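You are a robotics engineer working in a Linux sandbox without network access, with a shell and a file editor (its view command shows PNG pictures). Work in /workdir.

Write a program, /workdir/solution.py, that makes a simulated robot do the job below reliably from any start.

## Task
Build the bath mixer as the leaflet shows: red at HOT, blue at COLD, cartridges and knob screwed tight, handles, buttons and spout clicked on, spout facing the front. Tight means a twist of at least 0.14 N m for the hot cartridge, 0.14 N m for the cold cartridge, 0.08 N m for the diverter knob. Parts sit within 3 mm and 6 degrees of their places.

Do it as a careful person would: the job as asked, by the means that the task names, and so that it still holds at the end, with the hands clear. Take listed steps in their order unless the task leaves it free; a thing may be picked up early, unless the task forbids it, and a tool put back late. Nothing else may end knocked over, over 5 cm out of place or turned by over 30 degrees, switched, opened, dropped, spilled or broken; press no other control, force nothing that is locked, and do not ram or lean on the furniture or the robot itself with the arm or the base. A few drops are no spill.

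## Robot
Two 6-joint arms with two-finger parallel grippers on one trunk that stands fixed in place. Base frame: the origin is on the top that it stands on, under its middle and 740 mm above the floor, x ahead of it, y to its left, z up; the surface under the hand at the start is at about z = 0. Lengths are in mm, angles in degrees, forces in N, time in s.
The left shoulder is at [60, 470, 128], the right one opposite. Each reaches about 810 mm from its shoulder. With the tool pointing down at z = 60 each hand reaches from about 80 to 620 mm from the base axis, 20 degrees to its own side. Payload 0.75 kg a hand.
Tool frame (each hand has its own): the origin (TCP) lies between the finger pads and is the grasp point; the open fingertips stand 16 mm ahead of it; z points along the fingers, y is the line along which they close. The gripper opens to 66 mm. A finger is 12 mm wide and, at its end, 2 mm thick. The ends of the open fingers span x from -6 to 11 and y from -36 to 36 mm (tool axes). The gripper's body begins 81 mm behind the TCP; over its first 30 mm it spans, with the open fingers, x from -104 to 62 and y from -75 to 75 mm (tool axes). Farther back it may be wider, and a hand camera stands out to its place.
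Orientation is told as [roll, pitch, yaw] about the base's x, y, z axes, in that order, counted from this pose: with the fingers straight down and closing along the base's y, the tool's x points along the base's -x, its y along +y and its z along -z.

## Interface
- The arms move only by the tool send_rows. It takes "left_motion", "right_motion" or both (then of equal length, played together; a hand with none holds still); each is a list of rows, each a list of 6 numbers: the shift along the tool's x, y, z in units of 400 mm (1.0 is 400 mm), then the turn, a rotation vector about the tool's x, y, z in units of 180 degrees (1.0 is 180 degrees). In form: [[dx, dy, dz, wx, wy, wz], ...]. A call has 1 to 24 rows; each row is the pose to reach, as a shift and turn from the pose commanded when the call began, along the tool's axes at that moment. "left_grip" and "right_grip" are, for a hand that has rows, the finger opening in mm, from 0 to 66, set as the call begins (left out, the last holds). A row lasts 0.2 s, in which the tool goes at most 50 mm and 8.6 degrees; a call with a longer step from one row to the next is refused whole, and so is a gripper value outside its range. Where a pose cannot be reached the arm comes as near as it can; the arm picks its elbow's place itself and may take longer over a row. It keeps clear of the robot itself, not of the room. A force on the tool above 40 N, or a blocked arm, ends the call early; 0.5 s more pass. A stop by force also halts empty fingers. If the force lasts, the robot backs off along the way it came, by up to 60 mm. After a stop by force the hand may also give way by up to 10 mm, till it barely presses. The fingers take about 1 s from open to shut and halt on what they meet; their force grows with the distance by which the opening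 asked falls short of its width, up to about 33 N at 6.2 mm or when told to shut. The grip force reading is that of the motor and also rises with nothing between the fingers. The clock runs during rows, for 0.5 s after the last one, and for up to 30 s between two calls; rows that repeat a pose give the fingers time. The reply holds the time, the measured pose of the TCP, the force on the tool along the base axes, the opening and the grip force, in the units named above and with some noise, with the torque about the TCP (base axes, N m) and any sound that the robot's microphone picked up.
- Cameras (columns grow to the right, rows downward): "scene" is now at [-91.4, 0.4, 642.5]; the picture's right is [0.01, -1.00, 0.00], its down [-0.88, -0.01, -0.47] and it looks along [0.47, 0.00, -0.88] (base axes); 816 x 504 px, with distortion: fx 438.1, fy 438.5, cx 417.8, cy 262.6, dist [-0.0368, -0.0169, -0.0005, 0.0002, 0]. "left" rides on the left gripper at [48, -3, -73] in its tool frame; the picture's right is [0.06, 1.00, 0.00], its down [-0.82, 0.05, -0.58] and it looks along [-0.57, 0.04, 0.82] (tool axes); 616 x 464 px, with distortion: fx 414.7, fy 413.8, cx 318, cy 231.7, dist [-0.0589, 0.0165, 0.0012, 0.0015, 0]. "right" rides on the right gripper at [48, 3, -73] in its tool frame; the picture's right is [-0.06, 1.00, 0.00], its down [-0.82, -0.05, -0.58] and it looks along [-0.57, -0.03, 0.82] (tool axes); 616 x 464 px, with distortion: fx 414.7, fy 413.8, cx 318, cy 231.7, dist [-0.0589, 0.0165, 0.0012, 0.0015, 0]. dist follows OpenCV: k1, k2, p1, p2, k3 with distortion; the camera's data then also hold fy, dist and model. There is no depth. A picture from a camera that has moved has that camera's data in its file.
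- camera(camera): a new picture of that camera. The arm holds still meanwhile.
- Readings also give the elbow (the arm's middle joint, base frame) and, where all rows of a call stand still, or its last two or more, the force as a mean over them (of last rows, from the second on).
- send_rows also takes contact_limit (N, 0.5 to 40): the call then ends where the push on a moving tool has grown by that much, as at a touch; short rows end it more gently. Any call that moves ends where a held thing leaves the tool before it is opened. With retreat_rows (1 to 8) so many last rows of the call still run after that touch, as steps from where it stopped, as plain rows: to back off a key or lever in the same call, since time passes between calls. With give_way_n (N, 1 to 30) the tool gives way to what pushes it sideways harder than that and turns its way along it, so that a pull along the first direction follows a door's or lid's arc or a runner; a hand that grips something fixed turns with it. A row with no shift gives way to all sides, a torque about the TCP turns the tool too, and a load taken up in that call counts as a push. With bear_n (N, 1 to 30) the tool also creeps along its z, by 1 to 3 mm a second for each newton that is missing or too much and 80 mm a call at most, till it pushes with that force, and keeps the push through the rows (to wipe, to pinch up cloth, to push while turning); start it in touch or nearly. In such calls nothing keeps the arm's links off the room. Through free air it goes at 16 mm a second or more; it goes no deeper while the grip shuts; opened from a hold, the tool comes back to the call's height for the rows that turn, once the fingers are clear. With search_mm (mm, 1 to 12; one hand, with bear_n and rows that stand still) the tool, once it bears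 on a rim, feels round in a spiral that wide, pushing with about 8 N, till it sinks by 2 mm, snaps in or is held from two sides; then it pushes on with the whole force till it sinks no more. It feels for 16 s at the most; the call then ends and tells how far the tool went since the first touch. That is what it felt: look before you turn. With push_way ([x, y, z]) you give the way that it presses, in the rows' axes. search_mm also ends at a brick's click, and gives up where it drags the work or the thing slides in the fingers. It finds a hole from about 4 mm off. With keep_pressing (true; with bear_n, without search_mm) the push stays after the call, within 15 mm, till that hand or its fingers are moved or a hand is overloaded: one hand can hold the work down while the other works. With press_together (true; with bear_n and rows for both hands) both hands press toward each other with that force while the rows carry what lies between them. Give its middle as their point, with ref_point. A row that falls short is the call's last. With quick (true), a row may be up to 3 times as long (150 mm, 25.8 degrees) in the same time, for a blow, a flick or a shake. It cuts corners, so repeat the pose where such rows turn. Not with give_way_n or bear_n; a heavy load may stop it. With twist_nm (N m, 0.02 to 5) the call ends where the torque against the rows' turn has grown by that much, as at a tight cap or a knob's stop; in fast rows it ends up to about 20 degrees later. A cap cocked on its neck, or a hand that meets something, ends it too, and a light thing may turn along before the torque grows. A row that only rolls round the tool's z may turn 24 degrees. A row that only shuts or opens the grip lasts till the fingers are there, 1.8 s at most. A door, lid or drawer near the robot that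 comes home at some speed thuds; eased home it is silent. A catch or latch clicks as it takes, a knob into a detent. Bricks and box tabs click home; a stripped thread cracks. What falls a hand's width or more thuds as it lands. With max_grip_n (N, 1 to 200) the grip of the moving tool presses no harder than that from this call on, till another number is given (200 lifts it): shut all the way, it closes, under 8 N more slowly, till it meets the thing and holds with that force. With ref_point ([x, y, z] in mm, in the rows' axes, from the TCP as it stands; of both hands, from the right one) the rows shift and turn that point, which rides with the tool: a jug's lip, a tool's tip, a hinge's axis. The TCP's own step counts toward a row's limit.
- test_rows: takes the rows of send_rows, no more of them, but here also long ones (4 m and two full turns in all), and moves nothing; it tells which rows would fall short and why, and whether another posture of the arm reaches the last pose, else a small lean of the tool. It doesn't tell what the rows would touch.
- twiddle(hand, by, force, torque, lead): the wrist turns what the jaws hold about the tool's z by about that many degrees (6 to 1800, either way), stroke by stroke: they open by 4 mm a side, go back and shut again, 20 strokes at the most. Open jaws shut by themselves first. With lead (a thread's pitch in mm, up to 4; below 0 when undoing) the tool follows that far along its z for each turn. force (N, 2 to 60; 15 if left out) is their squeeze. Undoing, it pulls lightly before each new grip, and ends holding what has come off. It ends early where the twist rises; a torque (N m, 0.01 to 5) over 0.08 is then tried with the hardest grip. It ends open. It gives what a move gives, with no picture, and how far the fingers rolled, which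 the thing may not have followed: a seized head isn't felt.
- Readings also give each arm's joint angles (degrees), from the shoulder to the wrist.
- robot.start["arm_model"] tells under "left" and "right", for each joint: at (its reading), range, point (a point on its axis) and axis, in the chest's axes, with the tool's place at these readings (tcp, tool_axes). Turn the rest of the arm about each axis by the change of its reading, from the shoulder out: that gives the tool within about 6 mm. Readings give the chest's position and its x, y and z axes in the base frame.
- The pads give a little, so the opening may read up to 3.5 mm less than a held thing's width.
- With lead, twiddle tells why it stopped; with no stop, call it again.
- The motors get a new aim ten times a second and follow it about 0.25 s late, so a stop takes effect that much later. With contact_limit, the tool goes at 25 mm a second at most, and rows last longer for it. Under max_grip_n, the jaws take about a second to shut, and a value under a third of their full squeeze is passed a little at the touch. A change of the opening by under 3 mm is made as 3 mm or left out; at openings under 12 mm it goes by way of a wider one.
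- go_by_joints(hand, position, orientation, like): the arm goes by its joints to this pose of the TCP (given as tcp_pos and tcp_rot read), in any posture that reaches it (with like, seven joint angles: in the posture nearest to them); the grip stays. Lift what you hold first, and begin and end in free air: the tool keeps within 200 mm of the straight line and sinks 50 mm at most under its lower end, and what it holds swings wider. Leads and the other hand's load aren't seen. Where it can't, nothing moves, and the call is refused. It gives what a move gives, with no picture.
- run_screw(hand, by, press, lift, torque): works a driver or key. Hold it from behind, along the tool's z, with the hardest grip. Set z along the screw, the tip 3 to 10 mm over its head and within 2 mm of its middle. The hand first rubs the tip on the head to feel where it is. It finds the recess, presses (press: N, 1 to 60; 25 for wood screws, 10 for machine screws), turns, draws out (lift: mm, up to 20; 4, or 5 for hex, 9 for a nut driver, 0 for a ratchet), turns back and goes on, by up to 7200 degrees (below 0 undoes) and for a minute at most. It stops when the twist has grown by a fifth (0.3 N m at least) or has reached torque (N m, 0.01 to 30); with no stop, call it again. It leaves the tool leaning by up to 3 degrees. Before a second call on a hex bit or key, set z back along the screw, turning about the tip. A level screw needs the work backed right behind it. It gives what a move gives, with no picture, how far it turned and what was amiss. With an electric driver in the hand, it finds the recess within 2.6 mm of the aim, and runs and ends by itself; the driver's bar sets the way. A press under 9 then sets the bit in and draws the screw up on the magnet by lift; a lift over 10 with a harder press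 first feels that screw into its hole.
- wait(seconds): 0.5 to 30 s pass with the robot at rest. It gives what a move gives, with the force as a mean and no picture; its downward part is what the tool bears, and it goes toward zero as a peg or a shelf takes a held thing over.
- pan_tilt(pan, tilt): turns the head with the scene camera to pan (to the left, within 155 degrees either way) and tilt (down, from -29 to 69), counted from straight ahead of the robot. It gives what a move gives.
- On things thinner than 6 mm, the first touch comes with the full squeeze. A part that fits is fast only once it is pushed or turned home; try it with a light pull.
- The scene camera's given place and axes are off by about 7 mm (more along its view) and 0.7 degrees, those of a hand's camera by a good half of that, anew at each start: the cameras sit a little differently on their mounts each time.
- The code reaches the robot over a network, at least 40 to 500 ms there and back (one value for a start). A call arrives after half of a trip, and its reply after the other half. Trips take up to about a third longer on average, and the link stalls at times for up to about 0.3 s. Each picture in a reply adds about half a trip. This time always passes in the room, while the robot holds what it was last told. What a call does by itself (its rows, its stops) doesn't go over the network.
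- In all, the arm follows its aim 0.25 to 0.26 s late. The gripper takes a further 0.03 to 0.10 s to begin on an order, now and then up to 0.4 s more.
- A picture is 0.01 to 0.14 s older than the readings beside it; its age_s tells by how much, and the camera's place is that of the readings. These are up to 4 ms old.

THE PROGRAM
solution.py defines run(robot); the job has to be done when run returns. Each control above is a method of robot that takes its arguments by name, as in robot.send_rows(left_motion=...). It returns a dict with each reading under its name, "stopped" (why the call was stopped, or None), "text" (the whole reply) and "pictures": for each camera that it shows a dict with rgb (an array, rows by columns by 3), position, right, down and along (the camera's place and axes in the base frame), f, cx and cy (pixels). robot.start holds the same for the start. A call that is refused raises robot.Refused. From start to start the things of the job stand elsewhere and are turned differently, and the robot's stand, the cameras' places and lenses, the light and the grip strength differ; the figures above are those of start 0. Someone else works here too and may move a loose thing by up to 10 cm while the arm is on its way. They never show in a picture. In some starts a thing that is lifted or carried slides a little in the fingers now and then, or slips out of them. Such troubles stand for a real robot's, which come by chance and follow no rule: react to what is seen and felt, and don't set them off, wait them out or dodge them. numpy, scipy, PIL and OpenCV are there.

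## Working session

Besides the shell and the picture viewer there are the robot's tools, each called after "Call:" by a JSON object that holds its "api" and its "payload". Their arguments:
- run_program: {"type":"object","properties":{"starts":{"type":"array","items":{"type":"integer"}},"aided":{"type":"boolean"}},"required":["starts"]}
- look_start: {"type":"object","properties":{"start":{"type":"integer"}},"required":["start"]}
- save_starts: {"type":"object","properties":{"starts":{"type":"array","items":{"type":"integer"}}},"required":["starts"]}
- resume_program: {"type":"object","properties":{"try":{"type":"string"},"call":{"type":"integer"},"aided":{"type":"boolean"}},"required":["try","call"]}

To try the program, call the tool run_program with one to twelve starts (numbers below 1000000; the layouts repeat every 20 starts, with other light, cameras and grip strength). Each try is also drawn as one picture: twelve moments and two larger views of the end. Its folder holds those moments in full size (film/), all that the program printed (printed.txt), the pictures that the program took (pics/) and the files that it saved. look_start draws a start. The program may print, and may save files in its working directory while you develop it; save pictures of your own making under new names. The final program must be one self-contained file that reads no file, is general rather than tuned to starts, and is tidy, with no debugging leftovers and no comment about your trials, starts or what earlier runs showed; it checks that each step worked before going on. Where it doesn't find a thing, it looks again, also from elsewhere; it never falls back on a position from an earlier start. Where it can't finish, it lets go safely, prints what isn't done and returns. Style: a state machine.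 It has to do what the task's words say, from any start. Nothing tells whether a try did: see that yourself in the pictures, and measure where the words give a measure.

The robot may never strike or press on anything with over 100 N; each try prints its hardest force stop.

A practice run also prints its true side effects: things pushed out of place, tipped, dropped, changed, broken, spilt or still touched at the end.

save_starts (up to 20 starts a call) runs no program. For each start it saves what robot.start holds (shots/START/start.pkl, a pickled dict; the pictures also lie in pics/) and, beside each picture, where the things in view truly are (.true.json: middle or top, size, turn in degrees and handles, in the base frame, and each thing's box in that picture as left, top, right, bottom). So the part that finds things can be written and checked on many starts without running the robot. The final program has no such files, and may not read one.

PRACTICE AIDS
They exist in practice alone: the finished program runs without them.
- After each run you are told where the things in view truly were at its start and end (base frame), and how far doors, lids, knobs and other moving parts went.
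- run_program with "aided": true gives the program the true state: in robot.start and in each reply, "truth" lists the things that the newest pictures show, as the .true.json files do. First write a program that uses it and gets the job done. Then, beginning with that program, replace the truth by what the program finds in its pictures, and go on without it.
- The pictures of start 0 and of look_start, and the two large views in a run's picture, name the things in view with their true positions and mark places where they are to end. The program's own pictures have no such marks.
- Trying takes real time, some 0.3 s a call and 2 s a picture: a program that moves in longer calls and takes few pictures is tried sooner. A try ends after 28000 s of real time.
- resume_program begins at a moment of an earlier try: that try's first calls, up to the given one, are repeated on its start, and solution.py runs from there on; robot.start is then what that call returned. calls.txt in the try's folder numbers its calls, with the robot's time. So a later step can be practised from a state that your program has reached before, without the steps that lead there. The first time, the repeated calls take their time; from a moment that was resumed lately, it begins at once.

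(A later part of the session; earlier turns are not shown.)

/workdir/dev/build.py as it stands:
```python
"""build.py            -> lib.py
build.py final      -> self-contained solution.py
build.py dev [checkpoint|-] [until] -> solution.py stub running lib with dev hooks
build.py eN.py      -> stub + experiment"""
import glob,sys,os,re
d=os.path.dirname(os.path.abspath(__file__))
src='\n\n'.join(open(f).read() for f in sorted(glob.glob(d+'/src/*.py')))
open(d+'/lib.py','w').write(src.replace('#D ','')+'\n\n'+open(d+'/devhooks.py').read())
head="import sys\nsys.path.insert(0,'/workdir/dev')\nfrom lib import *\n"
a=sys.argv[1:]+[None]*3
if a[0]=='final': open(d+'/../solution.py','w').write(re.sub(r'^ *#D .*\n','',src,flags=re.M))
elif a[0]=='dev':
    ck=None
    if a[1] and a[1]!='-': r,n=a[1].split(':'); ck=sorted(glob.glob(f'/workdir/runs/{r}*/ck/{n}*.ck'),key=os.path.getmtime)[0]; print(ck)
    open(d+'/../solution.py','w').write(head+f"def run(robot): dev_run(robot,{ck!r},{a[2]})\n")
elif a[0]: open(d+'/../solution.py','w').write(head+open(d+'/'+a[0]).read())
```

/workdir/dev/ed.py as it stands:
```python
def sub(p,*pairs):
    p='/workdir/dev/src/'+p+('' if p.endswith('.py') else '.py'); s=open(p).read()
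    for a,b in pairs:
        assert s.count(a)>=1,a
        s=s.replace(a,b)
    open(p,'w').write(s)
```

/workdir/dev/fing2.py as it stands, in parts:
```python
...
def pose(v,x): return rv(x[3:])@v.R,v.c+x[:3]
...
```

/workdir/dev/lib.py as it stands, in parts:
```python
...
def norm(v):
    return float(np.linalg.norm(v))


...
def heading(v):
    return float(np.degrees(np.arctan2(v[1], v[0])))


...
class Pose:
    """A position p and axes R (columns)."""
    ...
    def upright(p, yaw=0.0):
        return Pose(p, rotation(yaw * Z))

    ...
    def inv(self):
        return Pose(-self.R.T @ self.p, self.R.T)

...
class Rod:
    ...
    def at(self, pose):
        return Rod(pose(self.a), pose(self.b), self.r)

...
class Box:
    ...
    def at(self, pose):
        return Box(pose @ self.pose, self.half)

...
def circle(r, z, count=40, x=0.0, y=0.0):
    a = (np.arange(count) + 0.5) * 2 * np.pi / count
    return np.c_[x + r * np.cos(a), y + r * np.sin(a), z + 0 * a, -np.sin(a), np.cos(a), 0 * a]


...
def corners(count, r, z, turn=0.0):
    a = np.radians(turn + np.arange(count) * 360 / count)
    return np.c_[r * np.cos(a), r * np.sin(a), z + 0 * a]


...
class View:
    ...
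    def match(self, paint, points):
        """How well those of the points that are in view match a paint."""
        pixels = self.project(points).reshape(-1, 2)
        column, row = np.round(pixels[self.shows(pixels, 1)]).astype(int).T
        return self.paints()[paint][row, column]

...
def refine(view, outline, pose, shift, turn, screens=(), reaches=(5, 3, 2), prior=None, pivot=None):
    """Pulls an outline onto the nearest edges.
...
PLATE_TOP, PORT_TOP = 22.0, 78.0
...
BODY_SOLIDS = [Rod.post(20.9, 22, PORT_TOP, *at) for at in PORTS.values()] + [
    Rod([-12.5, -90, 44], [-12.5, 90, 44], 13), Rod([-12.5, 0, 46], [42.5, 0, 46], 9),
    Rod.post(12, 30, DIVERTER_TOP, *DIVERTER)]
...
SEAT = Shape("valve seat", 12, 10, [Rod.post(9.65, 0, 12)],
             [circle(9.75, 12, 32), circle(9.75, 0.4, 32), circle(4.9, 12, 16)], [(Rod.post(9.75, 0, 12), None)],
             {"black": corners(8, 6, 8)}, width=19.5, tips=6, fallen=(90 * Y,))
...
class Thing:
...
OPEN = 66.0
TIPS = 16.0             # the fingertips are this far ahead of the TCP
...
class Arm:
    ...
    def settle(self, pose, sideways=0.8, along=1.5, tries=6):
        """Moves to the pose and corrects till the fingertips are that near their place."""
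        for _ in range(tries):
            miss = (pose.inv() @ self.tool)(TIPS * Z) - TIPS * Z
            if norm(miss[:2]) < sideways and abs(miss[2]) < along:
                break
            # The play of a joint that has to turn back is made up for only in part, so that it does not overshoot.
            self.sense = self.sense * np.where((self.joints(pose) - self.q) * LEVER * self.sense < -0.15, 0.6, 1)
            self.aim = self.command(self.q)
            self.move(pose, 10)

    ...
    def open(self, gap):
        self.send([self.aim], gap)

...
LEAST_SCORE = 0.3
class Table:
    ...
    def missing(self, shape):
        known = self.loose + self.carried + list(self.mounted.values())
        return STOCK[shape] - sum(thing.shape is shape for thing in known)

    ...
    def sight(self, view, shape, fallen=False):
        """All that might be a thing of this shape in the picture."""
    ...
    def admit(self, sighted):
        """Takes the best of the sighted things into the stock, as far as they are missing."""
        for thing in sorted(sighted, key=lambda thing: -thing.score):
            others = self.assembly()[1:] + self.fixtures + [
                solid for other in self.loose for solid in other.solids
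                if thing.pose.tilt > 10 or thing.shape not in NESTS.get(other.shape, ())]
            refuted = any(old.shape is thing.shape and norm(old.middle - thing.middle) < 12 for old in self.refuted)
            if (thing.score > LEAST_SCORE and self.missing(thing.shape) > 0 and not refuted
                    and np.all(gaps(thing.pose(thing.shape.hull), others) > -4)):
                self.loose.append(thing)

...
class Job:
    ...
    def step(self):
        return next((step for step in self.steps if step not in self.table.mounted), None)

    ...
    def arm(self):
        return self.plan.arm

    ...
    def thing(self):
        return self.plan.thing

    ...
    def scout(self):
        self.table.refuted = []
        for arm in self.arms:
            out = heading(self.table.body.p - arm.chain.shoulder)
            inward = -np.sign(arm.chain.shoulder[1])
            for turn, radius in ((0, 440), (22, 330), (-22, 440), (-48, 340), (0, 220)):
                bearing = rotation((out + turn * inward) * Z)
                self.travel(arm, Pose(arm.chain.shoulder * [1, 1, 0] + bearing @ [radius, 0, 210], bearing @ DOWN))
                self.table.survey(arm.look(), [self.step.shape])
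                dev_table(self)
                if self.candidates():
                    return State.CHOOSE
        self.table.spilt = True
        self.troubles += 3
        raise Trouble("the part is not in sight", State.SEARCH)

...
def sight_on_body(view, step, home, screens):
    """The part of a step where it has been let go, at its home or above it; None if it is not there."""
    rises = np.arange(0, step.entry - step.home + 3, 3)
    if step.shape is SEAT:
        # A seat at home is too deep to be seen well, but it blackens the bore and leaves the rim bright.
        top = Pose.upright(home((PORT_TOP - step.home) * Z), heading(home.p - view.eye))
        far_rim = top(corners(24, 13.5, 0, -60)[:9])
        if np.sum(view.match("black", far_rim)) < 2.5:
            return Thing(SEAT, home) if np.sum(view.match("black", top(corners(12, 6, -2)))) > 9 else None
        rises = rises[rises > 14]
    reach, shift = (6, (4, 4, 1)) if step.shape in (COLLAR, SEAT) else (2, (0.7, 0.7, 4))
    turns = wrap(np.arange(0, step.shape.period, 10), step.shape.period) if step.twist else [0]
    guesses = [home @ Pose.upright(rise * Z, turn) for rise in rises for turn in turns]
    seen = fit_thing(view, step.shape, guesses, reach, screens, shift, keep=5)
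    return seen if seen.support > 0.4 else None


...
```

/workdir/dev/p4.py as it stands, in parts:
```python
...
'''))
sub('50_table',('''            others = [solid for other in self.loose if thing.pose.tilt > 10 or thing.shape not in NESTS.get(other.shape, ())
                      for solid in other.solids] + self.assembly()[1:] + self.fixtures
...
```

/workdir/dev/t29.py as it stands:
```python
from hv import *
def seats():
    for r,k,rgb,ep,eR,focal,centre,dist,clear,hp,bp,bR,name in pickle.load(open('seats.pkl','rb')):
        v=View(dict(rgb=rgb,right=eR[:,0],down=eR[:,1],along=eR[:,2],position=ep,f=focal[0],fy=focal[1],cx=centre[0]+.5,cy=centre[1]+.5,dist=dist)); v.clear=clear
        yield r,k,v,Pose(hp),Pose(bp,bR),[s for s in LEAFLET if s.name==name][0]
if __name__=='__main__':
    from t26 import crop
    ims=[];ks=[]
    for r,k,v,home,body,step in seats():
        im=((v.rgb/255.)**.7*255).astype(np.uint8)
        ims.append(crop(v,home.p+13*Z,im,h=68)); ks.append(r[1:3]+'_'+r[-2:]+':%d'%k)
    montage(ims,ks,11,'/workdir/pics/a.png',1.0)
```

```bash
cd /workdir/dev; cat > p1.py <<'E'
from ed import sub
sub('50_table',
("""            refuted = any(old.shape is thing.shape and norm(old.middle - thing.middle) < 12 for old in self.refuted)
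            if (thing.score > LEAST_SCORE and self.missing(thing.shape) > 0 and not refuted
""","""            known = any(old.shape is thing.shape and norm(old.middle - thing.middle) < 12
                        for old in self.refuted + self.loose)
            if (thing.score > LEAST_SCORE and self.missing(thing.shape) > 0 and not known
"""))
sub('70_job',
("""        # A seat at home is too deep to be seen well, but it blackens the bore and leaves the rim bright.
        top = Pose.upright(home((PORT_TOP - step.home) * Z), heading(home.p - view.eye))
        far_rim = top(corners(24, 13.5, 0, -60)[:9])
        if np.sum(view.match("black", far_rim)) < 2.5:
            return Thing(SEAT, home) if np.sum(view.match("black", top(corners(12, 6, -2)))) > 9 else None
""","""        # A seat at home is too deep to be seen well, but it blackens the bore and leaves its far edge in sight.
        top = Pose.upright(home((PORT_TOP - step.home) * Z), heading(home.p - view.eye) - 72)
        if refine(view, lambda eye: circle(10.5, -1.5)[:16], top, 0.4, 0.1, reaches=(3, 2)).support > 0.6:
            return Thing(SEAT, home) if np.sum(1 - view.match("black", top(corners(12, 7, -2)))) < 1.5 else None
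"""),
("""            inward = -np.sign(arm.chain.shoulder[1])
            for turn, radius in ((0, 440)""","""            inward = -np.sign(arm.chain.shoulder[1])
            arm.open(OPEN)
            for turn, radius in ((0, 440)"""))
sub('40_arm',
("""        for _ in range(tries):
            miss = (pose.inv() @ self.tool)(TIPS * Z) - TIPS * Z
            if norm(miss[:2]) < sideways and abs(miss[2]) < along:
""","""        for count in range(tries):
            miss = ((pose.inv() @ self.tool)(TIPS * Z) - TIPS * Z) / max(1, (count + 2) / 4)
            if norm(miss[:2]) < sideways and abs(miss[2]) < along:
"""),
('"""Moves to the pose and corrects till the fingertips are that near their place."""','"""Corrects till the fingertips are that near their place; the last tries settle for a little less."""'))
E
PYTHONPATH=. python3 p1.py; python3 build.py
cat > t30.py <<'E'
from t29 import *
print([ (r[-2:],k) for r,k,v,home,body,step in seats() if (s:=sight_on_body(v,step,home,[x.at(body) for x in BODY_SOLIDS])) is None or norm(s.pose.p-home.p)>0])
E
python3 t30.py
for d in /workdir/runs/028_* /workdir/runs/032_* /workdir/runs/035_*; do grep -h -- "-- SET_DOWN" $d/dev.txt | awk -v d=$(basename $d) '{print $(NF-2), d, $1}'; done | sort | awk '{a[$1]=a[$1]" "substr($2,2,2)"_"substr($2,10)":"$3} END{for(k in a) print k, a[k]}'
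grep -h "PRINT" /workdir/runs/028_*/dev.txt /workdir/runs/032_*/dev.txt /workdir/runs/035_*/dev.txt | grep -v "mounted\|is built" | cut -d' ' -f3- | sed 's/[0-9]\+/N/g; s/hot //; s/cold //' | sort | uniq -c | sort -rn | head -40
```

```text
[('64', 156)]
shroud  28_42:315 28_43:289 32_48:302 32_50:373 32_51:285 32_52:351 32_55:348 32_58:366 32_59:319 35_62:371 35_63:360 35_68:323 35_70:357
cartridge  28_40:159 28_42:184 28_43:157 28_44:258 28_46:186 28_47:252 28_56:179 32_41:351 32_48:166 32_49:203 32_50:232 32_51:104 32_51:197 32_52:219 32_53:317 32_54:200 32_55:202 32_57:239 32_58:237 32_59:195 35_60:207 35_61:210 35_62:229 35_63:206 35_66:218 35_67:283 35_68:180 35_69:220 35_70:204 35_74:180
seat  28_42:64 28_44:75 28_46:63 28_47:126 28_47:47 28_56:71 32_41:202 32_49:78 32_50:70 32_52:73 32_53:173 32_55:68 32_57:113 32_57:78 32_58:62 32_59:67 35_60:83 35_61:71 35_62:80 35_64:110 35_66:78 35_67:81 35_69:69 35_70:69
knob  28_45:293 35_61:394 35_65:315 35_74:389
handle  28_40:434 28_42:506 28_43:479 28_45:442 28_46:469 28_47:497 32_41:690 32_48:495 32_50:567 32_50:617 32_51:465 32_51:536 32_52:574 32_57:540 32_58:566 32_59:516 35_60:515 35_61:574 35_62:612 35_63:576 35_65:493 35_66:531 35_68:547 35_69:554 35_70:567 35_74:566
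button  28_40:531 28_42:603 28_43:576 28_45:540 28_47:630 32_41:801 32_48:602 32_50:717 32_51:605 32_51:670 32_52:673 32_53:709 32_55:646 32_57:644 32_58:665 32_59:627 35_60:626 35_61:677 35_62:720 35_63:683 35_65:595 35_66:643 35_67:682 35_68:653 35_69:666 35_70:660 35_74:673
collar  35_69:737
     22 valve seat: no hand can take the part
     20 button: the part is not as it was seen
     15 diverter knob: the part is not where it was
     11 diverter knob: the jaws closed to N mm
     10 button: the part is not where it was
      8 valve seat: the part is not where it was
      8 valve seat: the part is not as it was seen
      7 spout: the part is not in sight
      7 spout: no hand can take the part
      7 diverter knob: no hand can take the part
      6 valve seat: the part stopped N mm short
      6 cartridge: the part is not where it was
      5 valve seat: the mixer body is not in sight
      4 cartridge: the part is not screwed home
      4 cartridge: no hand can take the part
      3 valve seat: the part is not under the hand
      3 collar: the part slipped out of the hand
      3 Not done: diverter knob, handle, handle, hot button, cold button, collar, spout
      2 diverter knob: the part is not on the body
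      2 collar: the part is N mm aside, N mm high, N degrees askew
      2 button: the part is not on the body
      2 Not done: spout
      1 valve seat: the part is not pressed home
      1 spout: the part slipped out of the hand
      1 spout: the part is not under the hand
      1 spout: the part is not on the body
      1 shroud: the part slipped out of the hand
      1 shroud: the part is not where it was
      1 shroud: the part is not under the hand
      1 shroud: the part is not as it was seen
      1 shroud: no grip: the hand was N mm off, the jaws N mm apart
      1 handle: the place is out of reach in this grip
      1 handle: the part is not where it was
      1 handle: the part is not under the hand
      1 diverter knob: the part slipped out of the hand
      1 diverter knob: the part is not under the hand
      1 cartridge: the part slipped out of the hand
      1 cartridge: the part is not on the body
      1 button: the part is not pressed home
      1 button: no grip: the hand was N mm off, the jaws N mm apart
```

```bash
cd /workdir/runs; for d in 028_* 032_* 035_*; do awk -v d=$d '/-- SET_DOWN/{on=($0~/button|knob/); if(on) printf "\n%s %s %s:", d,$1,$(NF-2)} on&&/ seen /{printf " |%s %s %s %s s%s", $3,$4,$5,$6,$7} on&&/PRINT/{printf " P:%s %s %s",$5,$6,$NF} /-- (INSERT|SEARCH)/{on=0}' $d/dev.txt; done | grep -v '^$' | cut -c1-200; sed -n '/^595 -- SET/,/^640 /p' 035_start65/dev.txt | cut -c1-220
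```

```text
028_start40 531 button: |[1.9 1.3 0.1] -0.00 s0.91 |[-1.0 -0.2 0.9] -0.03 s0.87
028_start42 603 button: |[0.0 -0.5 -0.9] 0.00 s0.96 |[0.2 -0.1 0.8] -0.02 s0.87
028_start43 576 button: |[1.5 -4.6 -0.6] 0.33 s0.88 |[-0.0 -0.4 0.5] -0.00 s0.87
028_start45 293 knob: |[-0.5 0.1 0.8] -0.24 s0.96 |[1.6 0.3 -1.3] 0.19 s0.94
028_start45 540 button: |[-0.4 2.5 0.5] -0.00 s0.83 |[-0.5 -0.2 0.8] 0.00 s0.90
028_start47 630 button: |[0.1 0.8 -0.6] -0.01 s0.93 |[-0.0 -0.6 0.3] 0.00 s0.87
032_start41 801 button: |[0.3 3.1 -0.1] -0.00 s0.90 |[0.6 0.2 0.9] -0.01 s0.87
032_start48 602 button: |[-0.1 1.5 -0.9] -0.01 s0.91 |[-0.1 -0.3 0.9] -0.00 s0.84
032_start50 717 button: |[-0.4 -0.2 -0.7] -0.01 s0.91 |[0.2 -0.1 0.5] -0.00 s0.87
032_start51 605 button: |[-1.0 -0.5 -2.1] 0.00 s0.91 |[-0.2 -0.1 0.9] -0.00 s0.86
032_start51 670 button: |[-1.5 -1.8 -1.1] -0.01 s0.90 |[0.3 0.6 0.4] 0.00 s0.84
032_start52 673 button: |[0.6 1.2 -0.5] -0.01 s0.89 |[-0.3 0.1 0.9] -0.01 s0.90
032_start53 709 button: |[1.9 -1.6 -0.3] 0.00 s0.91 |[0.4 0.6 0.8] -0.02 s0.83
032_start55 646 button: |[0.9 -0.1 -1.8] -0.00 s0.83 |[0.1 -0.4 1.0] -0.00 s0.87
032_start57 644 button: |[3.1 -1.2 -1.3] -0.00 s0.91 |[0.3 -0.1 0.4] -0.01 s0.93
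032_start58 665 button: |[0.2 -1.3 -1.3] 0.02 s0.94 |[0.2 -0.4 0.1] 0.00 s0.90
032_start59 627 button: |[1.9 0.1 -0.5] -0.00 s0.87 |[-0.3 -0.1 0.5] 0.07 s0.84
035_start60 626 button: |[0.5 0.6 0.6] 0.06 s0.88 |[0.0 0.1 0.0] 0.00 s0.91
035_start61 394 knob: |[-0.3 -0.8 0.9] -0.29 s0.96 |[-0.0 0.2 -1.0] 0.00 s0.96
035_start61 677 button: |[0.7 2.5 -1.1] -0.01 s0.86 |[-0.1 -0.4 0.9] -0.00 s0.84
035_start62 720 button: |[1.1 -0.1 -0.7] -0.00 s0.93 |[0.1 -0.2 0.2] -0.00 s0.88
035_start63 683 button: |[0.4 0.1 -1.3] 0.50 s0.89 |[0.5 -0.1 0.6] 0.06 s0.88
035_start65 315 knob: |[1.4 0.4 1.2] -0.68 s0.96 |[-0.1 -0.4 -1.3] 0.30 s0.96
035_start65 595 button: |[-1.5 2.7 0.2] -0.00 s0.94 |[-0.7 -0.1 0.4] -0.00 s0.90 P:no grip: apart |[26.4 13.6 3.0] 0.00 s0.00 P:the part seen
035_start66 643 button: |[-1.0 0.8 -0.6] 0.61 s0.84 |[-0.1 0.3 -0.1] 0.00 s0.88
035_start67 682 button: |[-0.2 0.2 -0.9] 0.01 s0.93 |[0.5 0.1 0.1] 0.00 s0.90
035_start68 653 button: |[0.2 0.7 -0.5] 0.00 s0.90 |[-0.3 -0.1 0.7] -0.01 s0.87
035_start69 666 button: |[0.0 1.1 -0.2] 0.00 s0.89 |[-0.3 -0.0 1.0] 0.00 s0.83
035_start70 660 button: |[-0.6 -1.0 -1.1] -0.01 s0.90 |[-0.1 0.2 0.6] -0.00 s0.86
035_start74 389 knob: |[-0.4 -0.3 -0.1] 0.02 s1.00 |[0.2 -0.2 -1.2] 0.23 s0.94
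035_start74 673 button: |[0.8 0.9 -1.7] -0.00 s0.90 |[-0.1 -0.1 0.6] -0.01 s0.88
595 -- SET_DOWN cold button t 952.1
596 held [-0.0 -0.0 -0.0] [0.0 -0.1 -0.0] 0.68 0.68 0.68 -1.00 19.2
601 lined up [-0.0 -0.5 3.7]
602 lowered [-0.6 0.8 1.3] 0.00 6.2
603 lowered [-0.6 0.7 1.3] 0.00 9.7
604 lowered [-0.5 0.7 1.3] 4.5 10.7
605 lowered [-0.5 0.6 1.3] 9.0 14.7
608 -- CHOOSE cold button t 966.7
608 plan right cold button 1.66 [189.4 20.6 0.0] [306.1 -31.2 130.0] [74.0 36.0 75.0 -0.0 70.0 0.0] [60.0 30.0 60.0 -0.0 92.0 -14.0] lean 0.00
608 -- APPROACH cold button t 966.7
616 seen [-1.5 2.7 0.2] -0.00 0.94 0.94 -1.00
616 plan right cold button 1.67 [187.9 23.3 0.2] [306.1 -31.2 130.0] [74.0 37.0 74.0 -0.0 71.0 0.0] [60.0 30.0 60.0 -0.0 92.0 -14.0] lean 0.00
616 -- GRASP cold button t 995.8
618 seen [-0.7 -0.1 0.4] -0.00 0.90 0.90 -1.00
622 at grasp [0.5 -0.4 1.4]
624 grip 0.00 19.5
627 PRINT cold button: no grip: the hand was 2 mm off, the jaws 0 mm apart
627 -- CHOOSE cold button t 1013.8
627 plan right cold button 1.67 [187.2 23.2 0.6] [306.1 -31.2 130.0] [75.0 37.0 74.0 -0.0 71.0 1.0] [60.0 30.0 60.0 -0.0 92.0 -14.0] lean 0.00
627 -- APPROACH cold button t 1013.8
630 seen [26.4 13.6 3.0] 0.00 0.00 0.00 0.00
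630 table [319.3 58.7 -0.0] blo85(399,-165) blo73(372,421) col89(308,-294) spo48(483,-156,T93) MISSING button
630 PRINT cold button: the part is not as it was seen
630 -- SEARCH cold button t 1020.5
635 head [319.0 58.3 11.7] -0.32 0.58 853
635 table [319.3 58.7 -0.0] blo85(399,-165) blo73(372,421) col89(308,-294) spo48(483,-156,T93) but90(165,-42) MISSING
635 -- CHOOSE cold button t 1032.5
635 plan right cold button 1.68 [165.2 -41.7 -0.0] [306.1 -31.2 130.0] [75.0 25.0 95.0 -0.0 62.0 1.0] [60.0 30.0 60.0 -0.0 92.0 -14.0] lean 0.00
635 -- APPROACH cold button t 1032.5
639 seen [0.6 0.3 -4.9] 0.01 0.73 0.73 -1.00
639 plan right cold button 1.67 [165.8 -41.4 -5.0] [306.1 -31.2 130.0] [75.0 25.0 96.0 -0.0 61.0 1.0] [60.0 30.0 60.0 -0.0 92.0 -14.0] lean 0.00
639 -- GRASP cold button t 1049.8
641 seen [-0.5 -0.1 0.2] -0.02 0.75 0.75 -1.00
643 at grasp [0.1 0.1 0.8]
645 grip 19.2 32.8
647 held [-0.2 0.0 0.2] [0.1 0.1 0.0] 0.70 0.70 0.70 -1.00 19.2
647 -- CARRY cold button t 1061.2
650 -- INSERT cold button t 1067.6
651 held [-0.2 -0.0 -0.5] [0.0 0.2 0.0] 0.62 0.62 0.62 -1.00 19.2
651 body [-0.8 -0.8 -0.7] -0.01 0.61 355
653 lined up [-0.5 0.2 7.3]
654 lowered [-0.6 -0.3 9.3] 0.00 3.7
655 lowered [-1.0 -0.5 4.6] 0.00 3.8
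656 lowered [-0.8 -0.1 1.1] 0.00 4.3
657 lowered [-0.6 -0.0 0.1] 0.00 4.2
658 held [1.3 -0.0 -2.2] [0.1 2.5 -0.0] 0.63 0.33 0.63 -1.00 19.2
658 body [0.1 0.3 -0.9] 0.06 0.62 335
658 inserted [-0.9 -0.6 2.4] 
658 -- PRESS cold button t 1075.7
659 press 8 [-1.6 -1.4 -0.2] [-5.7 -9.2 0.1] 19.2 
660 press 12 [-1.7 -1.4 -0.2] [-2.1 -3.4 9.1] 19.2 
661 press 16 [-1.7 -1.4 -0.4] [1.9 3.1 14.4] 19.2 
662 press 20 [-1.8 -1.5 -0.4] [-1.8 -2.4 12.5] 19.2 
663 press 24 [-1.8 -1.5 -0.4] [6.8 12.3 22.8] 19.2 
664 press 28 [-1.8 -1.5 -0.3] [0.7 2.2 18.7] 19.2 
665 press 32 [-1.8 -1.9 -1.6] [9.0 16.2 27.8] 19.2 
666 press 36 [-2.0 -2.1 -2.9] [7.2 13.9 29.4] 19.2 
667 press 40 [-2.1 -2.1 -2.9] [3.1 6.3 28.1] 19.2 
668 -- RELEASE cold button t 1089.3
671 -- CHECK cold button t 1093.1
672 body [0.0 -0.2 -0.5] 0.01 0.63 566
672 check [-1.6 -1.5 1.4] -0.01 0.61 0.61 -1.00 False
672 PRINT cold button: the part is not pressed home
672 -- PUSH cold button t 1093.1
678 lined up [0.3 -0.4 7.7]
679 lowered [1.0 -1.3 5.4] 0.00 6.8
680 lowered [1.0 -1.2 5.4] 0.00 9.1
681 lowered [0.9 -1.3 5.4] 4.5 3.6
682 lowered [0.9 -1.2 5.4] 9.0 12.6
683 press 8 [1.0 -1.3 13.5] [6.3 10.4 14.0] 6.5 
684 press 12 [0.7 -1.4 13.5] [-1.6 -1.7 11.7] 6.2 
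685 press 16 [0.7 -1.5 13.5] [7.0 10.4 20.4] 6.2 
686 press 20 [0.6 -1.5 13.5] [5.4 7.7 19.0] 6.2 
687 press 24 [0.5 -1.5 13.5] [-1.0 -1.7 15.4] 6.2 
688 press 28 [0.5 -1.6 13.5] [8.6 13.6 27.7] 6.2 
689 press 32 [0.7 -1.3 13.8] [-1.2 -0.2 20.8] 5.9 
690 press 36 [0.6 -1.3 13.8] [3.5 4.3 26.6] 5.9 
691 -- RELEASE cold button t 1118.8
694 -- CHECK cold button t 1122.1
695 body [0.3 -0.1 -0.2] 0.07 0.61 530
699 body [-0.8 0.4 -1.6] -0.35 0.57 290
703 body [0.2 -0.6 -0.3] 0.12 0.59 297
703 check None None None None None False
703 PRINT cold button: the part is not on the body
703 -- SEARCH cold button t 1136.2
707 head [318.9 58.2 11.6] -0.25 0.56 854
707 table [318.5 57.6 -0.0] blo85(399,-165) blo73(372,421) col89(308,-294) spo48(483,-156,T93) but53(410,-52) MISSING
707 -- CHOOSE cold button t 1145.6
707 plan right cold button 3.2 [409.5 -52.5 0.1] [305.2 -32.3 130.0] [49.0 45.0 59.0 -0.0 78.0 50.0] [60.0 30.0 60.0 -0.0 91.0 1.0] lean 0.00
707 -- APPROACH cold button t 1145.6
711 seen [-1.4 -9.1 -2.8] 0.00 0.12 0.00 0.00
711 table [318.5 57.6 -0.0] blo85(399,-165) blo73(372,421) col89(308,-294) spo48(483,-156,T93) MISSING button
711 PRINT cold button: the part is not as it was seen
711 -- SEARCH cold button t 1161.8
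715 head [318.9 58.2 11.6] -0.24 0.56 854
715 table [318.5 57.6 -0.0] blo85(399,-165) blo73(372,421) col89(308,-294) spo48(483,-156,T93) but35(252,-44) MISSING
715 -- CHOOSE cold button t 1170.4
715 plan right None 13.2 [251.8 -43.5 21.9] [190.0 -40.0 0.0] [70.0 22.0 96.0 -16.0 55.0 64.0] [75.0 19.0 106.0 -12.0 44.0 39.0] lean 15.0
715 -- APPROACH cold button t 1170.4
720 seen [2.8 0.7 -4.7] 0.06 0.26 0.20 -0.76
720 table [318.5 57.6 -0.0] blo85(399,-165) blo73(372,421) col89(308,-294) spo48(483,-156,T93) MISSING button
720 PRINT cold button: the part is not as it was seen
720 -- SEARCH cold button t 1191.2
725 head [318.9 58.2 11.7] -0.22 0.56 854
725 table [318.5 57.6 -0.0] blo85(399,-165) blo73(372,421) col89(308,-294) spo48(483,-156,T93) but36(252,-21) MISSING
725 -- CHOOSE cold button t 1202.5
725 plan left None 12.6 [251.7 -20.7 21.9] [190.0 -20.0 0.0] [-73.0 35.0 74.0 12.0 63.0 -64.0] [-75.0 29.0 89.0 -3.0 46.0 0.0] lean 15.0
725 -- APPROACH cold button t 1202.5
730 seen [2.0 0.7 0.0] -0.01 0.23 0.20 -1.00
730 table [318.5 57.6 -0.0] blo85(399,-165) blo73(372,421) col89(308,-294) spo48(483,-156,T93) MISSING button
730 PRINT cold button: the part is not as it was seen
730 -- SEARCH cold button t 1224.0
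735 head [318.9 58.2 11.7] -0.24 0.56 854
735 table [318.5 57.6 -0.0] blo85(399,-165) blo73(372,421) col89(308,-294) spo48(483,-156,T93) but31(252,131) MISSING
735 -- CHOOSE cold button t 1236.7
735 plan right None 12.6 [251.8 131.3 21.7] [190.0 20.0 0.0] [75.0 50.0 48.0 -11.0 67.0 34.0] [74.0 25.0 98.0 0.0 39.0 -1.0] lean 20.0
735 -- APPROACH cold button t 1236.7
740 seen [1.0 1.6 3.6] 0.01 0.24 0.14 0.67
740 table [318.5 57.6 -0.0] blo85(399,-165) blo73(372,421) col89(308,-294) spo48(483,-156,T93) MISSING button
740 PRINT cold button: the part is not as it was seen
740 -- SEARCH cold button t 1256.6
745 head [318.9 58.2 11.7] -0.23 0.55 854
745 table [318.5 57.6 -0.0] blo85(399,-165) blo73(372,421) col89(308,-294) spo48(483,-156,T93) MISSING button
747 head [314.4 56.9 9.3] -0.33 0.57 852
747 table [318.5 57.6 -0.0] blo85(399,-165) blo73(372,421) col89(308,-294) spo48(483,-156,T93) MISSING button
749 head [322.7 58.5 13.9] -0.18 0.56 857
749 table [318.5 57.6 -0.0] blo85(399,-165) blo73(372,421) col89(308,-294) spo48(483,-156,T93) MISSING button
751 head [316.8 59.9 10.7] -0.08 0.55 861
751 table [318.5 57.6 -0.0] blo85(399,-165) blo73(372,421) col89(308,-294) spo48(483,-156,T93) MISSING button
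753 head [312.3 53.2 7.3] -0.20 0.58 861
753 table [318.5 57.6 -0.0] blo85(399,-165) blo73(372,421) col89(308,-294) spo48(483,-156,T93) but54(419,-67) MISSING
753 -- CHOOSE cold button t 1268.4
753 plan right cold button 2.13 [419.0 -67.5 0.1] [305.2 -32.3 130.0] [47.0 44.0 60.0 -0.0 77.0 33.0] [60.0 30.0 60.0 -0.0 91.0 -14.0] lean 0.00
753 -- APPROACH cold button t 1268.4
757 seen [-10.2 -1.4 -3.0] -0.00 0.07 0.00 0.00
757 table [318.5 57.6 -0.0] blo85(399,-165) blo73(372,421) col89(308,-294) spo48(483,-156,T93) MISSING button
757 PRINT cold button: the part is not as it was seen
757 -- SEARCH cold button t 1297.6
761 head [318.8 58.3 11.7] -0.25 0.57 854
761 table [318.5 57.6 -0.0] blo85(399,-165) blo73(372,421) col89(308,-294) spo48(483,-156,T93) MISSING button
763 head [314.0 56.9 10.0] -0.28 0.57 852
763 table [318.5 57.6 -0.0] blo85(399,-165) blo73(372,421) col89(308,-294) spo48(483,-156,T93) MISSING button
765 head [322.9 58.5 13.8] -0.24 0.57 856
765 table [318.5 57.6 -0.0] blo85(399,-165) blo73(372,421) col89(308,-294) spo48(483,-156,T93) MISSING button
767 head [316.6 60.0 11.1] -0.15 0.55 861
767 table [318.5 57.6 -0.0] blo85(399,-165) blo73(372,421) col89(308,-294) spo48(483,-156,T93) but61(385,-50) MISSING
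767 -- CHOOSE cold button t 1306.2
767 plan right cold button 8.9 [384.7 -50.0 22.3] [305.2 -32.3 130.0] [50.0 48.0 49.0 2.0 92.0 21.0] [60.0 38.0 47.0 -2.0 105.0 -8.0] lean 8.0
767 -- APPROACH cold button t 1306.2
771 seen [15.8 -13.1 -3.0] -0.00 0.07 0.00 0.00
771 table [318.5 57.6 -0.0] blo85(399,-165) blo73(372,421) col89(308,-294) spo48(483,-156,T93) MISSING button
771 PRINT cold button: the part is not as it was seen
771 -- SEARCH cold button t 1333.1
775 head [318.9 58.2 11.7] -0.31 0.56 854
775 table [318.5 57.6 -0.0] blo85(399,-165) blo73(372,421) col89(308,-294) spo48(483,-156,T93) MISSING button
777 head [314.4 56.9 9.3] -0.24 0.56 850
777 table [318.5 57.6 -0.0] blo85(399,-165) blo73(372,421) col89(308,-294) spo48(483,-156,T93) MISSING button
779 head [322.9 58.5 13.6] -0.33 0.54 856
779 table [318.5 57.6 -0.0] blo85(399,-165) blo73(372,421) col89(308,-294) spo48(483,-156,T93) MISSING button
781 head [316.2 59.9 11.8] -0.11 0.55 861
781 table [318.5 57.6 -0.0] blo85(399,-165) blo73(372,421) col89(308,-294) spo48(483,-156,T93) MISSING button
783 head [312.1 53.1 7.4] -0.23 0.56 864
783 table [318.5 57.6 -0.0] blo85(399,-165) blo73(372,421) col89(308,-294) spo48(483,-156,T93) MISSING button
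785 head [328.6 54.1 15.0] -0.27 0.57 698
785 table [318.5 57.6 -0.0] blo85(399,-165) blo73(372,421) col89(308,-294) spo48(483,-156,T93) but53(422,-38) MISSING
785 -- CHOOSE cold button t 1341.9
785 plan right cold button 2.16 [421.9 -38.0 0.1] [305.2 -32.3 130.0] [49.0 50.0 48.0 -0.0 83.0 35.0] [60.0 30.0 60.0 -0.0 91.0 -14.0] lean 0.00
785 -- APPROACH cold button t 1341.9
790 seen [-9.8 18.2 -3.0] -0.00 0.07 0.00 0.00
790 table [318.5 57.6 -0.0] blo85(399,-165) blo73(372,421) col89(308,-294) spo48(483,-156,T93) MISSING button
790 PRINT cold button: the part is not as it was seen
790 -- SEARCH cold button t 1376.5
795 head [318.4 58.1 12.4] -0.17 0.54 854
795 table [318.5 57.6 -0.0] blo85(399,-165) blo73(372,421) col89(308,-294) spo48(483,-156,T93) MISSING button
797 head [314.1 57.0 9.7] -0.14 0.56 851
797 table [318.5 57.6 -0.0] blo85(399,-165) blo73(372,421) col89(308,-294) spo48(483,-156,T93) MISSING button
799 head [322.6 58.4 13.9] -0.17 0.58 857
799 table [318.5 57.6 -0.0] blo85(399,-165) blo73(372,421) col89(308,-294) spo48(483,-156,T93) MISSING button
801 head [316.5 59.8 11.3] -0.08 0.54 861
801 table [318.5 57.6 -0.0] blo85(399,-165) blo73(372,421) col89(308,-294) spo48(483,-156,T93) MISSING button
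803 head [312.2 53.2 7.4] -0.28 0.57 866
803 table [318.5 57.6 -0.0] blo85(399,-165) blo73(372,421) col89(308,-294) spo48(483,-156,T93) MISSING button
805 head [328.5 54.3 15.4] -0.15 0.59 694
805 table [318.5 57.6 -0.0] blo85(399,-165) blo73(372,421) col89(308,-294) spo48(483,-156,T93) MISSING button
807 head [321.1 56.6 11.5] -0.31 0.58 853
807 table [318.5 57.6 -0.0] blo85(399,-165) blo73(372,421) col89(308,-294) spo48(483,-156,T93) MISSING button
807 -- SCOUT cold button t 1386.1
810 table [318.5 57.6 -0.0] blo85(399,-165) blo73(372,421) col89(308,-294) spo48(483,-156,T93) MISSING button
812 table [318.5 57.6 -0.0] blo85(399,-165) blo73(372,421) col89(308,-294) spo48(483,-156,T93) MISSING button
814 table [318.5 57.6 -0.0] blo85(399,-165) blo73(372,421) col89(308,-294) spo48(483,-156,T93) MISSING button
816 table [318.5 57.6 -0.0] blo85(399,-165) blo73(372,421) col89(308,-294) spo48(483,-156,T93) MISSING button
818 table [318.5 57.6 -0.0] blo85(399,-165) blo73(372,421) col89(308,-294) spo48(483,-156,T93) but30(254,1) MISSING
818 -- CHOOSE cold button t 1434.2
818 plan left None 7.7 [253.5 1.0 21.9] [190.0 -20.0 0.0] [-70.0 28.0 86.0 5.0 52.0 -29.0] [-75.0 29.0 89.0 -3.0 46.0 0.0] lean 15.0
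818 -- APPROACH cold button t 1434.2
821 seen [2.0 -20.1 -3.0] -0.02 0.29 0.24 -1.00
821 table [318.5 57.6 -0.0] blo85(399,-165) blo73(372,421) col89(308,-294) spo48(483,-156,T93) MISSING button
821 PRINT cold button: the part is not as it was seen
821 -- SEARCH cold button t 1446.3
826 head [318.6 58.2 12.1] -0.27 0.52 854
826 table [318.5 57.6 -0.0] blo85(399,-165) blo73(372,421) col89(308,-294) spo48(483,-156,T93) but56(410,-52) MISSING
826 -- CHOOSE cold button t 1457.8
826 plan right cold button 3.2 [409.5 -52.3 0.2] [305.2 -32.3 130.0] [49.0 45.0 58.0 -0.0 78.0 50.0] [60.0 30.0 60.0 -0.0 91.0 1.0] lean 0.00
826 -- APPROACH cold button t 1457.8
830 seen [-1.9 -10.6 0.3] 0.00 0.09 0.00 0.00
830 table [318.5 57.6 -0.0] blo85(399,-165) blo73(372,421) col89(308,-294) spo48(483,-156,T93) MISSING button
830 PRINT cold button: the part is not as it was seen
830 -- SEARCH cold button t 1472.8
834 head [318.4 58.1 12.5] -0.25 0.52 854
834 table [318.5 57.6 -0.0] blo85(399,-165) blo73(372,421) col89(308,-294) spo48(483,-156,T93) but30(252,-44) MISSING
834 -- CHOOSE cold button t 1481.4
834 plan right None 13.3 [252.1 -43.6 22.0] [190.0 -40.0 0.0] [70.0 22.0 96.0 -16.0 56.0 64.0] [75.0 19.0 106.0 -12.0 44.0 39.0] lean 15.0
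834 -- APPROACH cold button t 1481.4
839 seen [2.8 0.7 -5.1] 0.04 0.26 0.19 -0.83
839 table [318.5 57.6 -0.0] blo85(399,-165) blo73(372,421) col89(308,-294) spo48(483,-156,T93) MISSING button
839 PRINT cold button: the part is not as it was seen
839 -- SEARCH cold button t 1501.1
844 head [318.4 58.1 12.5] -0.25 0.52 854
844 table [318.5 57.6 -0.0] blo85(399,-165) blo73(372,421) col89(308,-294) spo48(483,-156,T93) MISSING button
846 head [314.1 56.9 9.7] -0.15 0.55 851
846 table [318.5 57.6 -0.0] blo85(399,-165) blo73(372,421) col89(308,-294) spo48(483,-156,T93) but30(253,-19) MISSING
846 -- CHOOSE cold button t 1512.4
846 plan left None 13.5 [252.7 -18.9 21.8] [190.0 -20.0 0.0] [-73.0 35.0 75.0 12.0 63.0 -64.0] [-75.0 29.0 89.0 -3.0 46.0 0.0] lean 15.0
846 -- APPROACH cold button t 1512.4
851 seen [-0.4 -0.7 4.8] -0.00 0.26 0.23 -1.00
851 table [318.5 57.6 -0.0] blo85(399,-165) blo73(372,421) col89(308,-294) spo48(483,-156,T93) MISSING button
851 PRINT cold button: the part is not as it was seen
851 -- SEARCH cold button t 1537.6
856 head [318.7 58.0 12.0] -0.24 0.57 853
856 table [318.5 57.6 -0.0] blo85(399,-165) blo73(372,421) col89(308,-294) spo48(483,-156,T93) but30(252,142) MISSING
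856 -- CHOOSE cold button t 1549.2
856 plan left None 13.2 [252.2 142.5 21.7] [190.0 20.0 0.0] [-68.0 8.0 119.0 21.0 43.0 -69.0] [-73.0 20.0 105.0 -3.0 34.0 2.0] lean 20.0
856 -- APPROACH cold button t 1549.2
861 seen [1.7 2.7 2.0] -0.01 0.28 0.18 0.83
861 table [318.5 57.6 -0.0] blo85(399,-165) blo73(372,421) col89(308,-294) spo48(483,-156,T93) MISSING button
861 PRINT cold button: the part is not as it was seen
861 -- SEARCH cold button t 1568.6
866 head [318.8 58.1 11.9] -0.24 0.57 853
866 table [318.5 57.6 -0.0] blo85(399,-165) blo73(372,421) col89(308,-294) spo48(483,-156,T93) MISSING button
868 head [314.1 57.0 9.8] -0.22 0.53 852
868 table [318.5 57.6 -0.0] blo85(399,-165) blo73(372,421) col89(308,-294) spo48(483,-156,T93) MISSING button
870 head [322.7 58.5 13.9] -0.26 0.55 856
870 table [318.5 57.6 -0.0] blo85(399,-165) blo73(372,421) col89(308,-294) spo48(483,-156,T93) MISSING button
872 head [316.8 59.8 10.9] -0.24 0.55 860
872 table [318.5 57.6 -0.0] blo85(399,-165) blo73(372,421) col89(308,-294) spo48(483,-156,T93) but56(385,-50) MISSING
872 -- CHOOSE cold button t 1580.1
872 plan right cold button 9.0 [384.5 -49.9 22.4] [305.2 -32.3 130.0] [50.0 48.0 49.0 2.0 92.0 21.0] [60.0 38.0 47.0 -2.0 105.0 -8.0] lean 8.0
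872 -- APPROACH cold button t 1580.1
876 seen [13.2 -13.8 2.9] 0.00 0.11 0.00 0.00
876 table [318.5 57.6 -0.0] blo85(399,-165) blo73(372,421) col89(308,-294) spo48(483,-156,T93) MISSING button
876 PRINT cold button: the part is not as it was seen
876 -- SEARCH cold button t 1606.0
880 head [319.0 58.2 11.5] -0.24 0.55 854
880 table [318.5 57.6 -0.0] blo85(399,-165) blo73(372,421) col89(308,-294) spo48(483,-156,T93) MISSING button
882 head [314.1 56.9 9.8] -0.14 0.53 851
882 table [318.5 57.6 -0.0] blo85(399,-165) blo73(372,421) col89(308,-294) spo48(483,-156,T93) MISSING button
884 head [322.7 58.6 13.8] -0.26 0.56 856
884 table [318.5 57.6 -0.0] blo85(399,-165) blo73(372,421) col89(308,-294) spo48(483,-156,T93) MISSING button
886 head [317.1 60.0 10.5] -0.24 0.55 859
886 table [318.5 57.6 -0.0] blo85(399,-165) blo73(372,421) col89(308,-294) spo48(483,-156,T93) MISSING button
888 head [312.0 53.2 7.6] -0.25 0.56 863
888 table [318.5 57.6 -0.0] blo85(399,-165) blo73(372,421) col89(308,-294) spo48(483,-156,T93) but58(419,-67) MISSING
888 -- CHOOSE cold button t 1614.8
888 plan right cold button 2.13 [418.9 -67.3 0.1] [305.2 -32.3 130.0] [47.0 44.0 60.0 -0.0 77.0 33.0] [60.0 30.0 60.0 -0.0 91.0 -14.0] lean 0.00
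888 -- APPROACH cold button t 1614.8
892 seen [-9.5 -3.0 -3.3] -0.01 0.09 0.00 0.00
892 table [318.5 57.6 -0.0] blo85(399,-165) blo73(372,421) col89(308,-294) spo48(483,-156,T93) MISSING button
892 PRINT cold button: the part is not as it was seen
892 -- SEARCH cold button t 1644.5
896 head [319.1 58.3 11.3] -0.42 0.57 852
896 table [318.5 57.6 -0.0] blo85(399,-165) blo73(372,421) col89(308,-294) spo48(483,-156,T93) MISSING button
898 head [314.3 57.0 9.6] -0.18 0.56 851
898 table [318.5 57.6 -0.0] blo85(399,-165) blo73(372,421) col89(308,-294) spo48(483,-156,T93) MISSING button
900 head [323.0 58.5 13.7] -0.34 0.54 856
900 table [318.5 57.6 -0.0] blo85(399,-165) blo73(372,421) col89(308,-294) spo48(483,-156,T93) MISSING button
902 head [316.6 59.9 11.3] -0.22 0.56 859
902 table [318.5 57.6 -0.0] blo85(399,-165) blo73(372,421) col89(308,-294) spo48(483,-156,T93) MISSING button
904 head [312.3 53.1 7.4] -0.23 0.57 865
904 table [318.5 57.6 -0.0] blo85(399,-165) blo73(372,421) col89(308,-294) spo48(483,-156,T93) MISSING button
906 head [328.5 54.3 15.3] -0.17 0.62 695
906 table [318.5 57.6 -0.0] blo85(399,-165) blo73(372,421) col89(308,-294) spo48(483,-156,T93) but58(422,-38) MISSING
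906 -- CHOOSE cold button t 1653.0
906 plan right cold button 2.16 [422.0 -38.2 -0.0] [305.2 -32.3 130.0] [49.0 50.0 49.0 -0.0 83.0 35.0] [60.0 30.0 60.0 -0.0 91.0 -14.0] lean 0.00
906 -- APPROACH cold button t 1653.0
911 seen [-10.7 8.0 3.1] -0.00 0.07 0.00 0.00
911 table [318.5 57.6 -0.0] blo85(399,-165) blo73(372,421) col89(308,-294) spo48(483,-156,T93) MISSING button
911 PRINT cold button: the part is not as it was seen
911 -- SEARCH cold button t 1688.5
916 head [318.9 58.1 11.4] -0.25 0.56 854
916 table [318.5 57.6 -0.0] blo85(399,-165) blo73(372,421) col89(308,-294) spo48(483,-156,T93) MISSING button
918 head [314.5 56.9 9.2] -0.17 0.56 851
918 table [318.5 57.6 -0.0] blo85(399,-165) blo73(372,421) col89(308,-294) spo48(483,-156,T93) MISSING button
920 head [322.8 58.5 13.7] -0.25 0.55 856
920 table [318.5 57.6 -0.0] blo85(399,-165) blo73(372,421) col89(308,-294) spo48(483,-156,T93) MISSING button
922 head [316.6 59.8 11.3] -0.18 0.55 861
922 table [318.5 57.6 -0.0] blo85(399,-165) blo73(372,421) col89(308,-294) spo48(483,-156,T93) MISSING button
924 head [312.1 53.2 7.6] -0.30 0.57 863
924 table [318.5 57.6 -0.0] blo85(399,-165) blo73(372,421) col89(308,-294) spo48(483,-156,T93) MISSING button
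926 head [328.6 54.3 15.2] -0.22 0.61 694
926 table [318.5 57.6 -0.0] blo85(399,-165) blo73(372,421) col89(308,-294) spo48(483,-156,T93) MISSING button
928 head [320.9 56.5 11.6] -0.39 0.59 853
928 table [318.5 57.6 -0.0] blo85(399,-165) blo73(372,421) col89(308,-294) spo48(483,-156,T93) MISSING button
928 -- SCOUT cold button t 1698.3
931 table [318.5 57.6 -0.0] blo85(399,-165) blo73(372,421) col89(308,-294) spo48(483,-156,T93) MISSING button
933 table [318.5 57.6 -0.0] blo85(399,-165) blo73(372,421) col89(308,-294) spo48(483,-156,T93) MISSING button
935 table [318.5 57.6 -0.0] blo85(399,-165) blo73(372,421) col89(308,-294) spo48(483,-156,T93) MISSING button
937 table [318.5 57.6 -0.0] blo85(399,-165) blo73(372,421) col89(308,-294) spo48(483,-156,T93) MISSING button
939 table [318.5 57.6 -0.0] blo85(399,-165) blo73(372,421) col89(308,-294) spo48(483,-156,T93) MISSING button
944 table [318.5 57.6 -0.0] blo85(399,-165) blo73(372,421) col89(308,-294) spo48(483,-156,T93) but33(255,-45) MISSING
944 -- CHOOSE cold button t 1765.6
944 plan right None 15.6 [254.8 -44.8 21.8] [190.0 -40.0 0.0] [69.0 22.0 96.0 -16.0 55.0 64.0] [75.0 19.0 106.0 -12.0 44.0 39.0] lean 15.0
944 -- APPROACH cold button t 1765.6
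947 seen [0.4 1.9 -4.2] 0.02 0.24 0.16 -0.75
947 table [318.5 57.6 -0.0] blo85(399,-165) blo73(372,421) col89(308,-294) spo48(483,-156,T93) MISSING button
947 PRINT cold button: the part is not as it was seen
947 -- SEARCH cold button t 1775.3
952 head [318.6 58.2 11.8] -0.18 0.55 854
952 table [318.5 57.6 -0.0] blo85(399,-165) blo73(372,421) col89(308,-294) spo48(483,-156,T93) but56(410,-52) MISSING
952 -- CHOOSE cold button t 1786.6
952 plan right cold button 2.92 [410.1 -52.3 0.1] [305.2 -32.3 130.0] [49.0 45.0 58.0 -0.0 78.0 50.0] [60.0 30.0 60.0 -0.0 91.0 1.0] lean 0.00
952 -- APPROACH cold button t 1786.6
956 seen [-1.8 1.8 -0.1] -0.00 0.07 0.00 0.00
956 table [318.5 57.6 -0.0] blo85(399,-165) blo73(372,421) col89(308,-294) spo48(483,-156,T93) MISSING button
956 PRINT cold button: the part is not as it was seen
956 -- FINISH cold button t 1802.0
958 PRINT Not done: cold button, collar, spout
```

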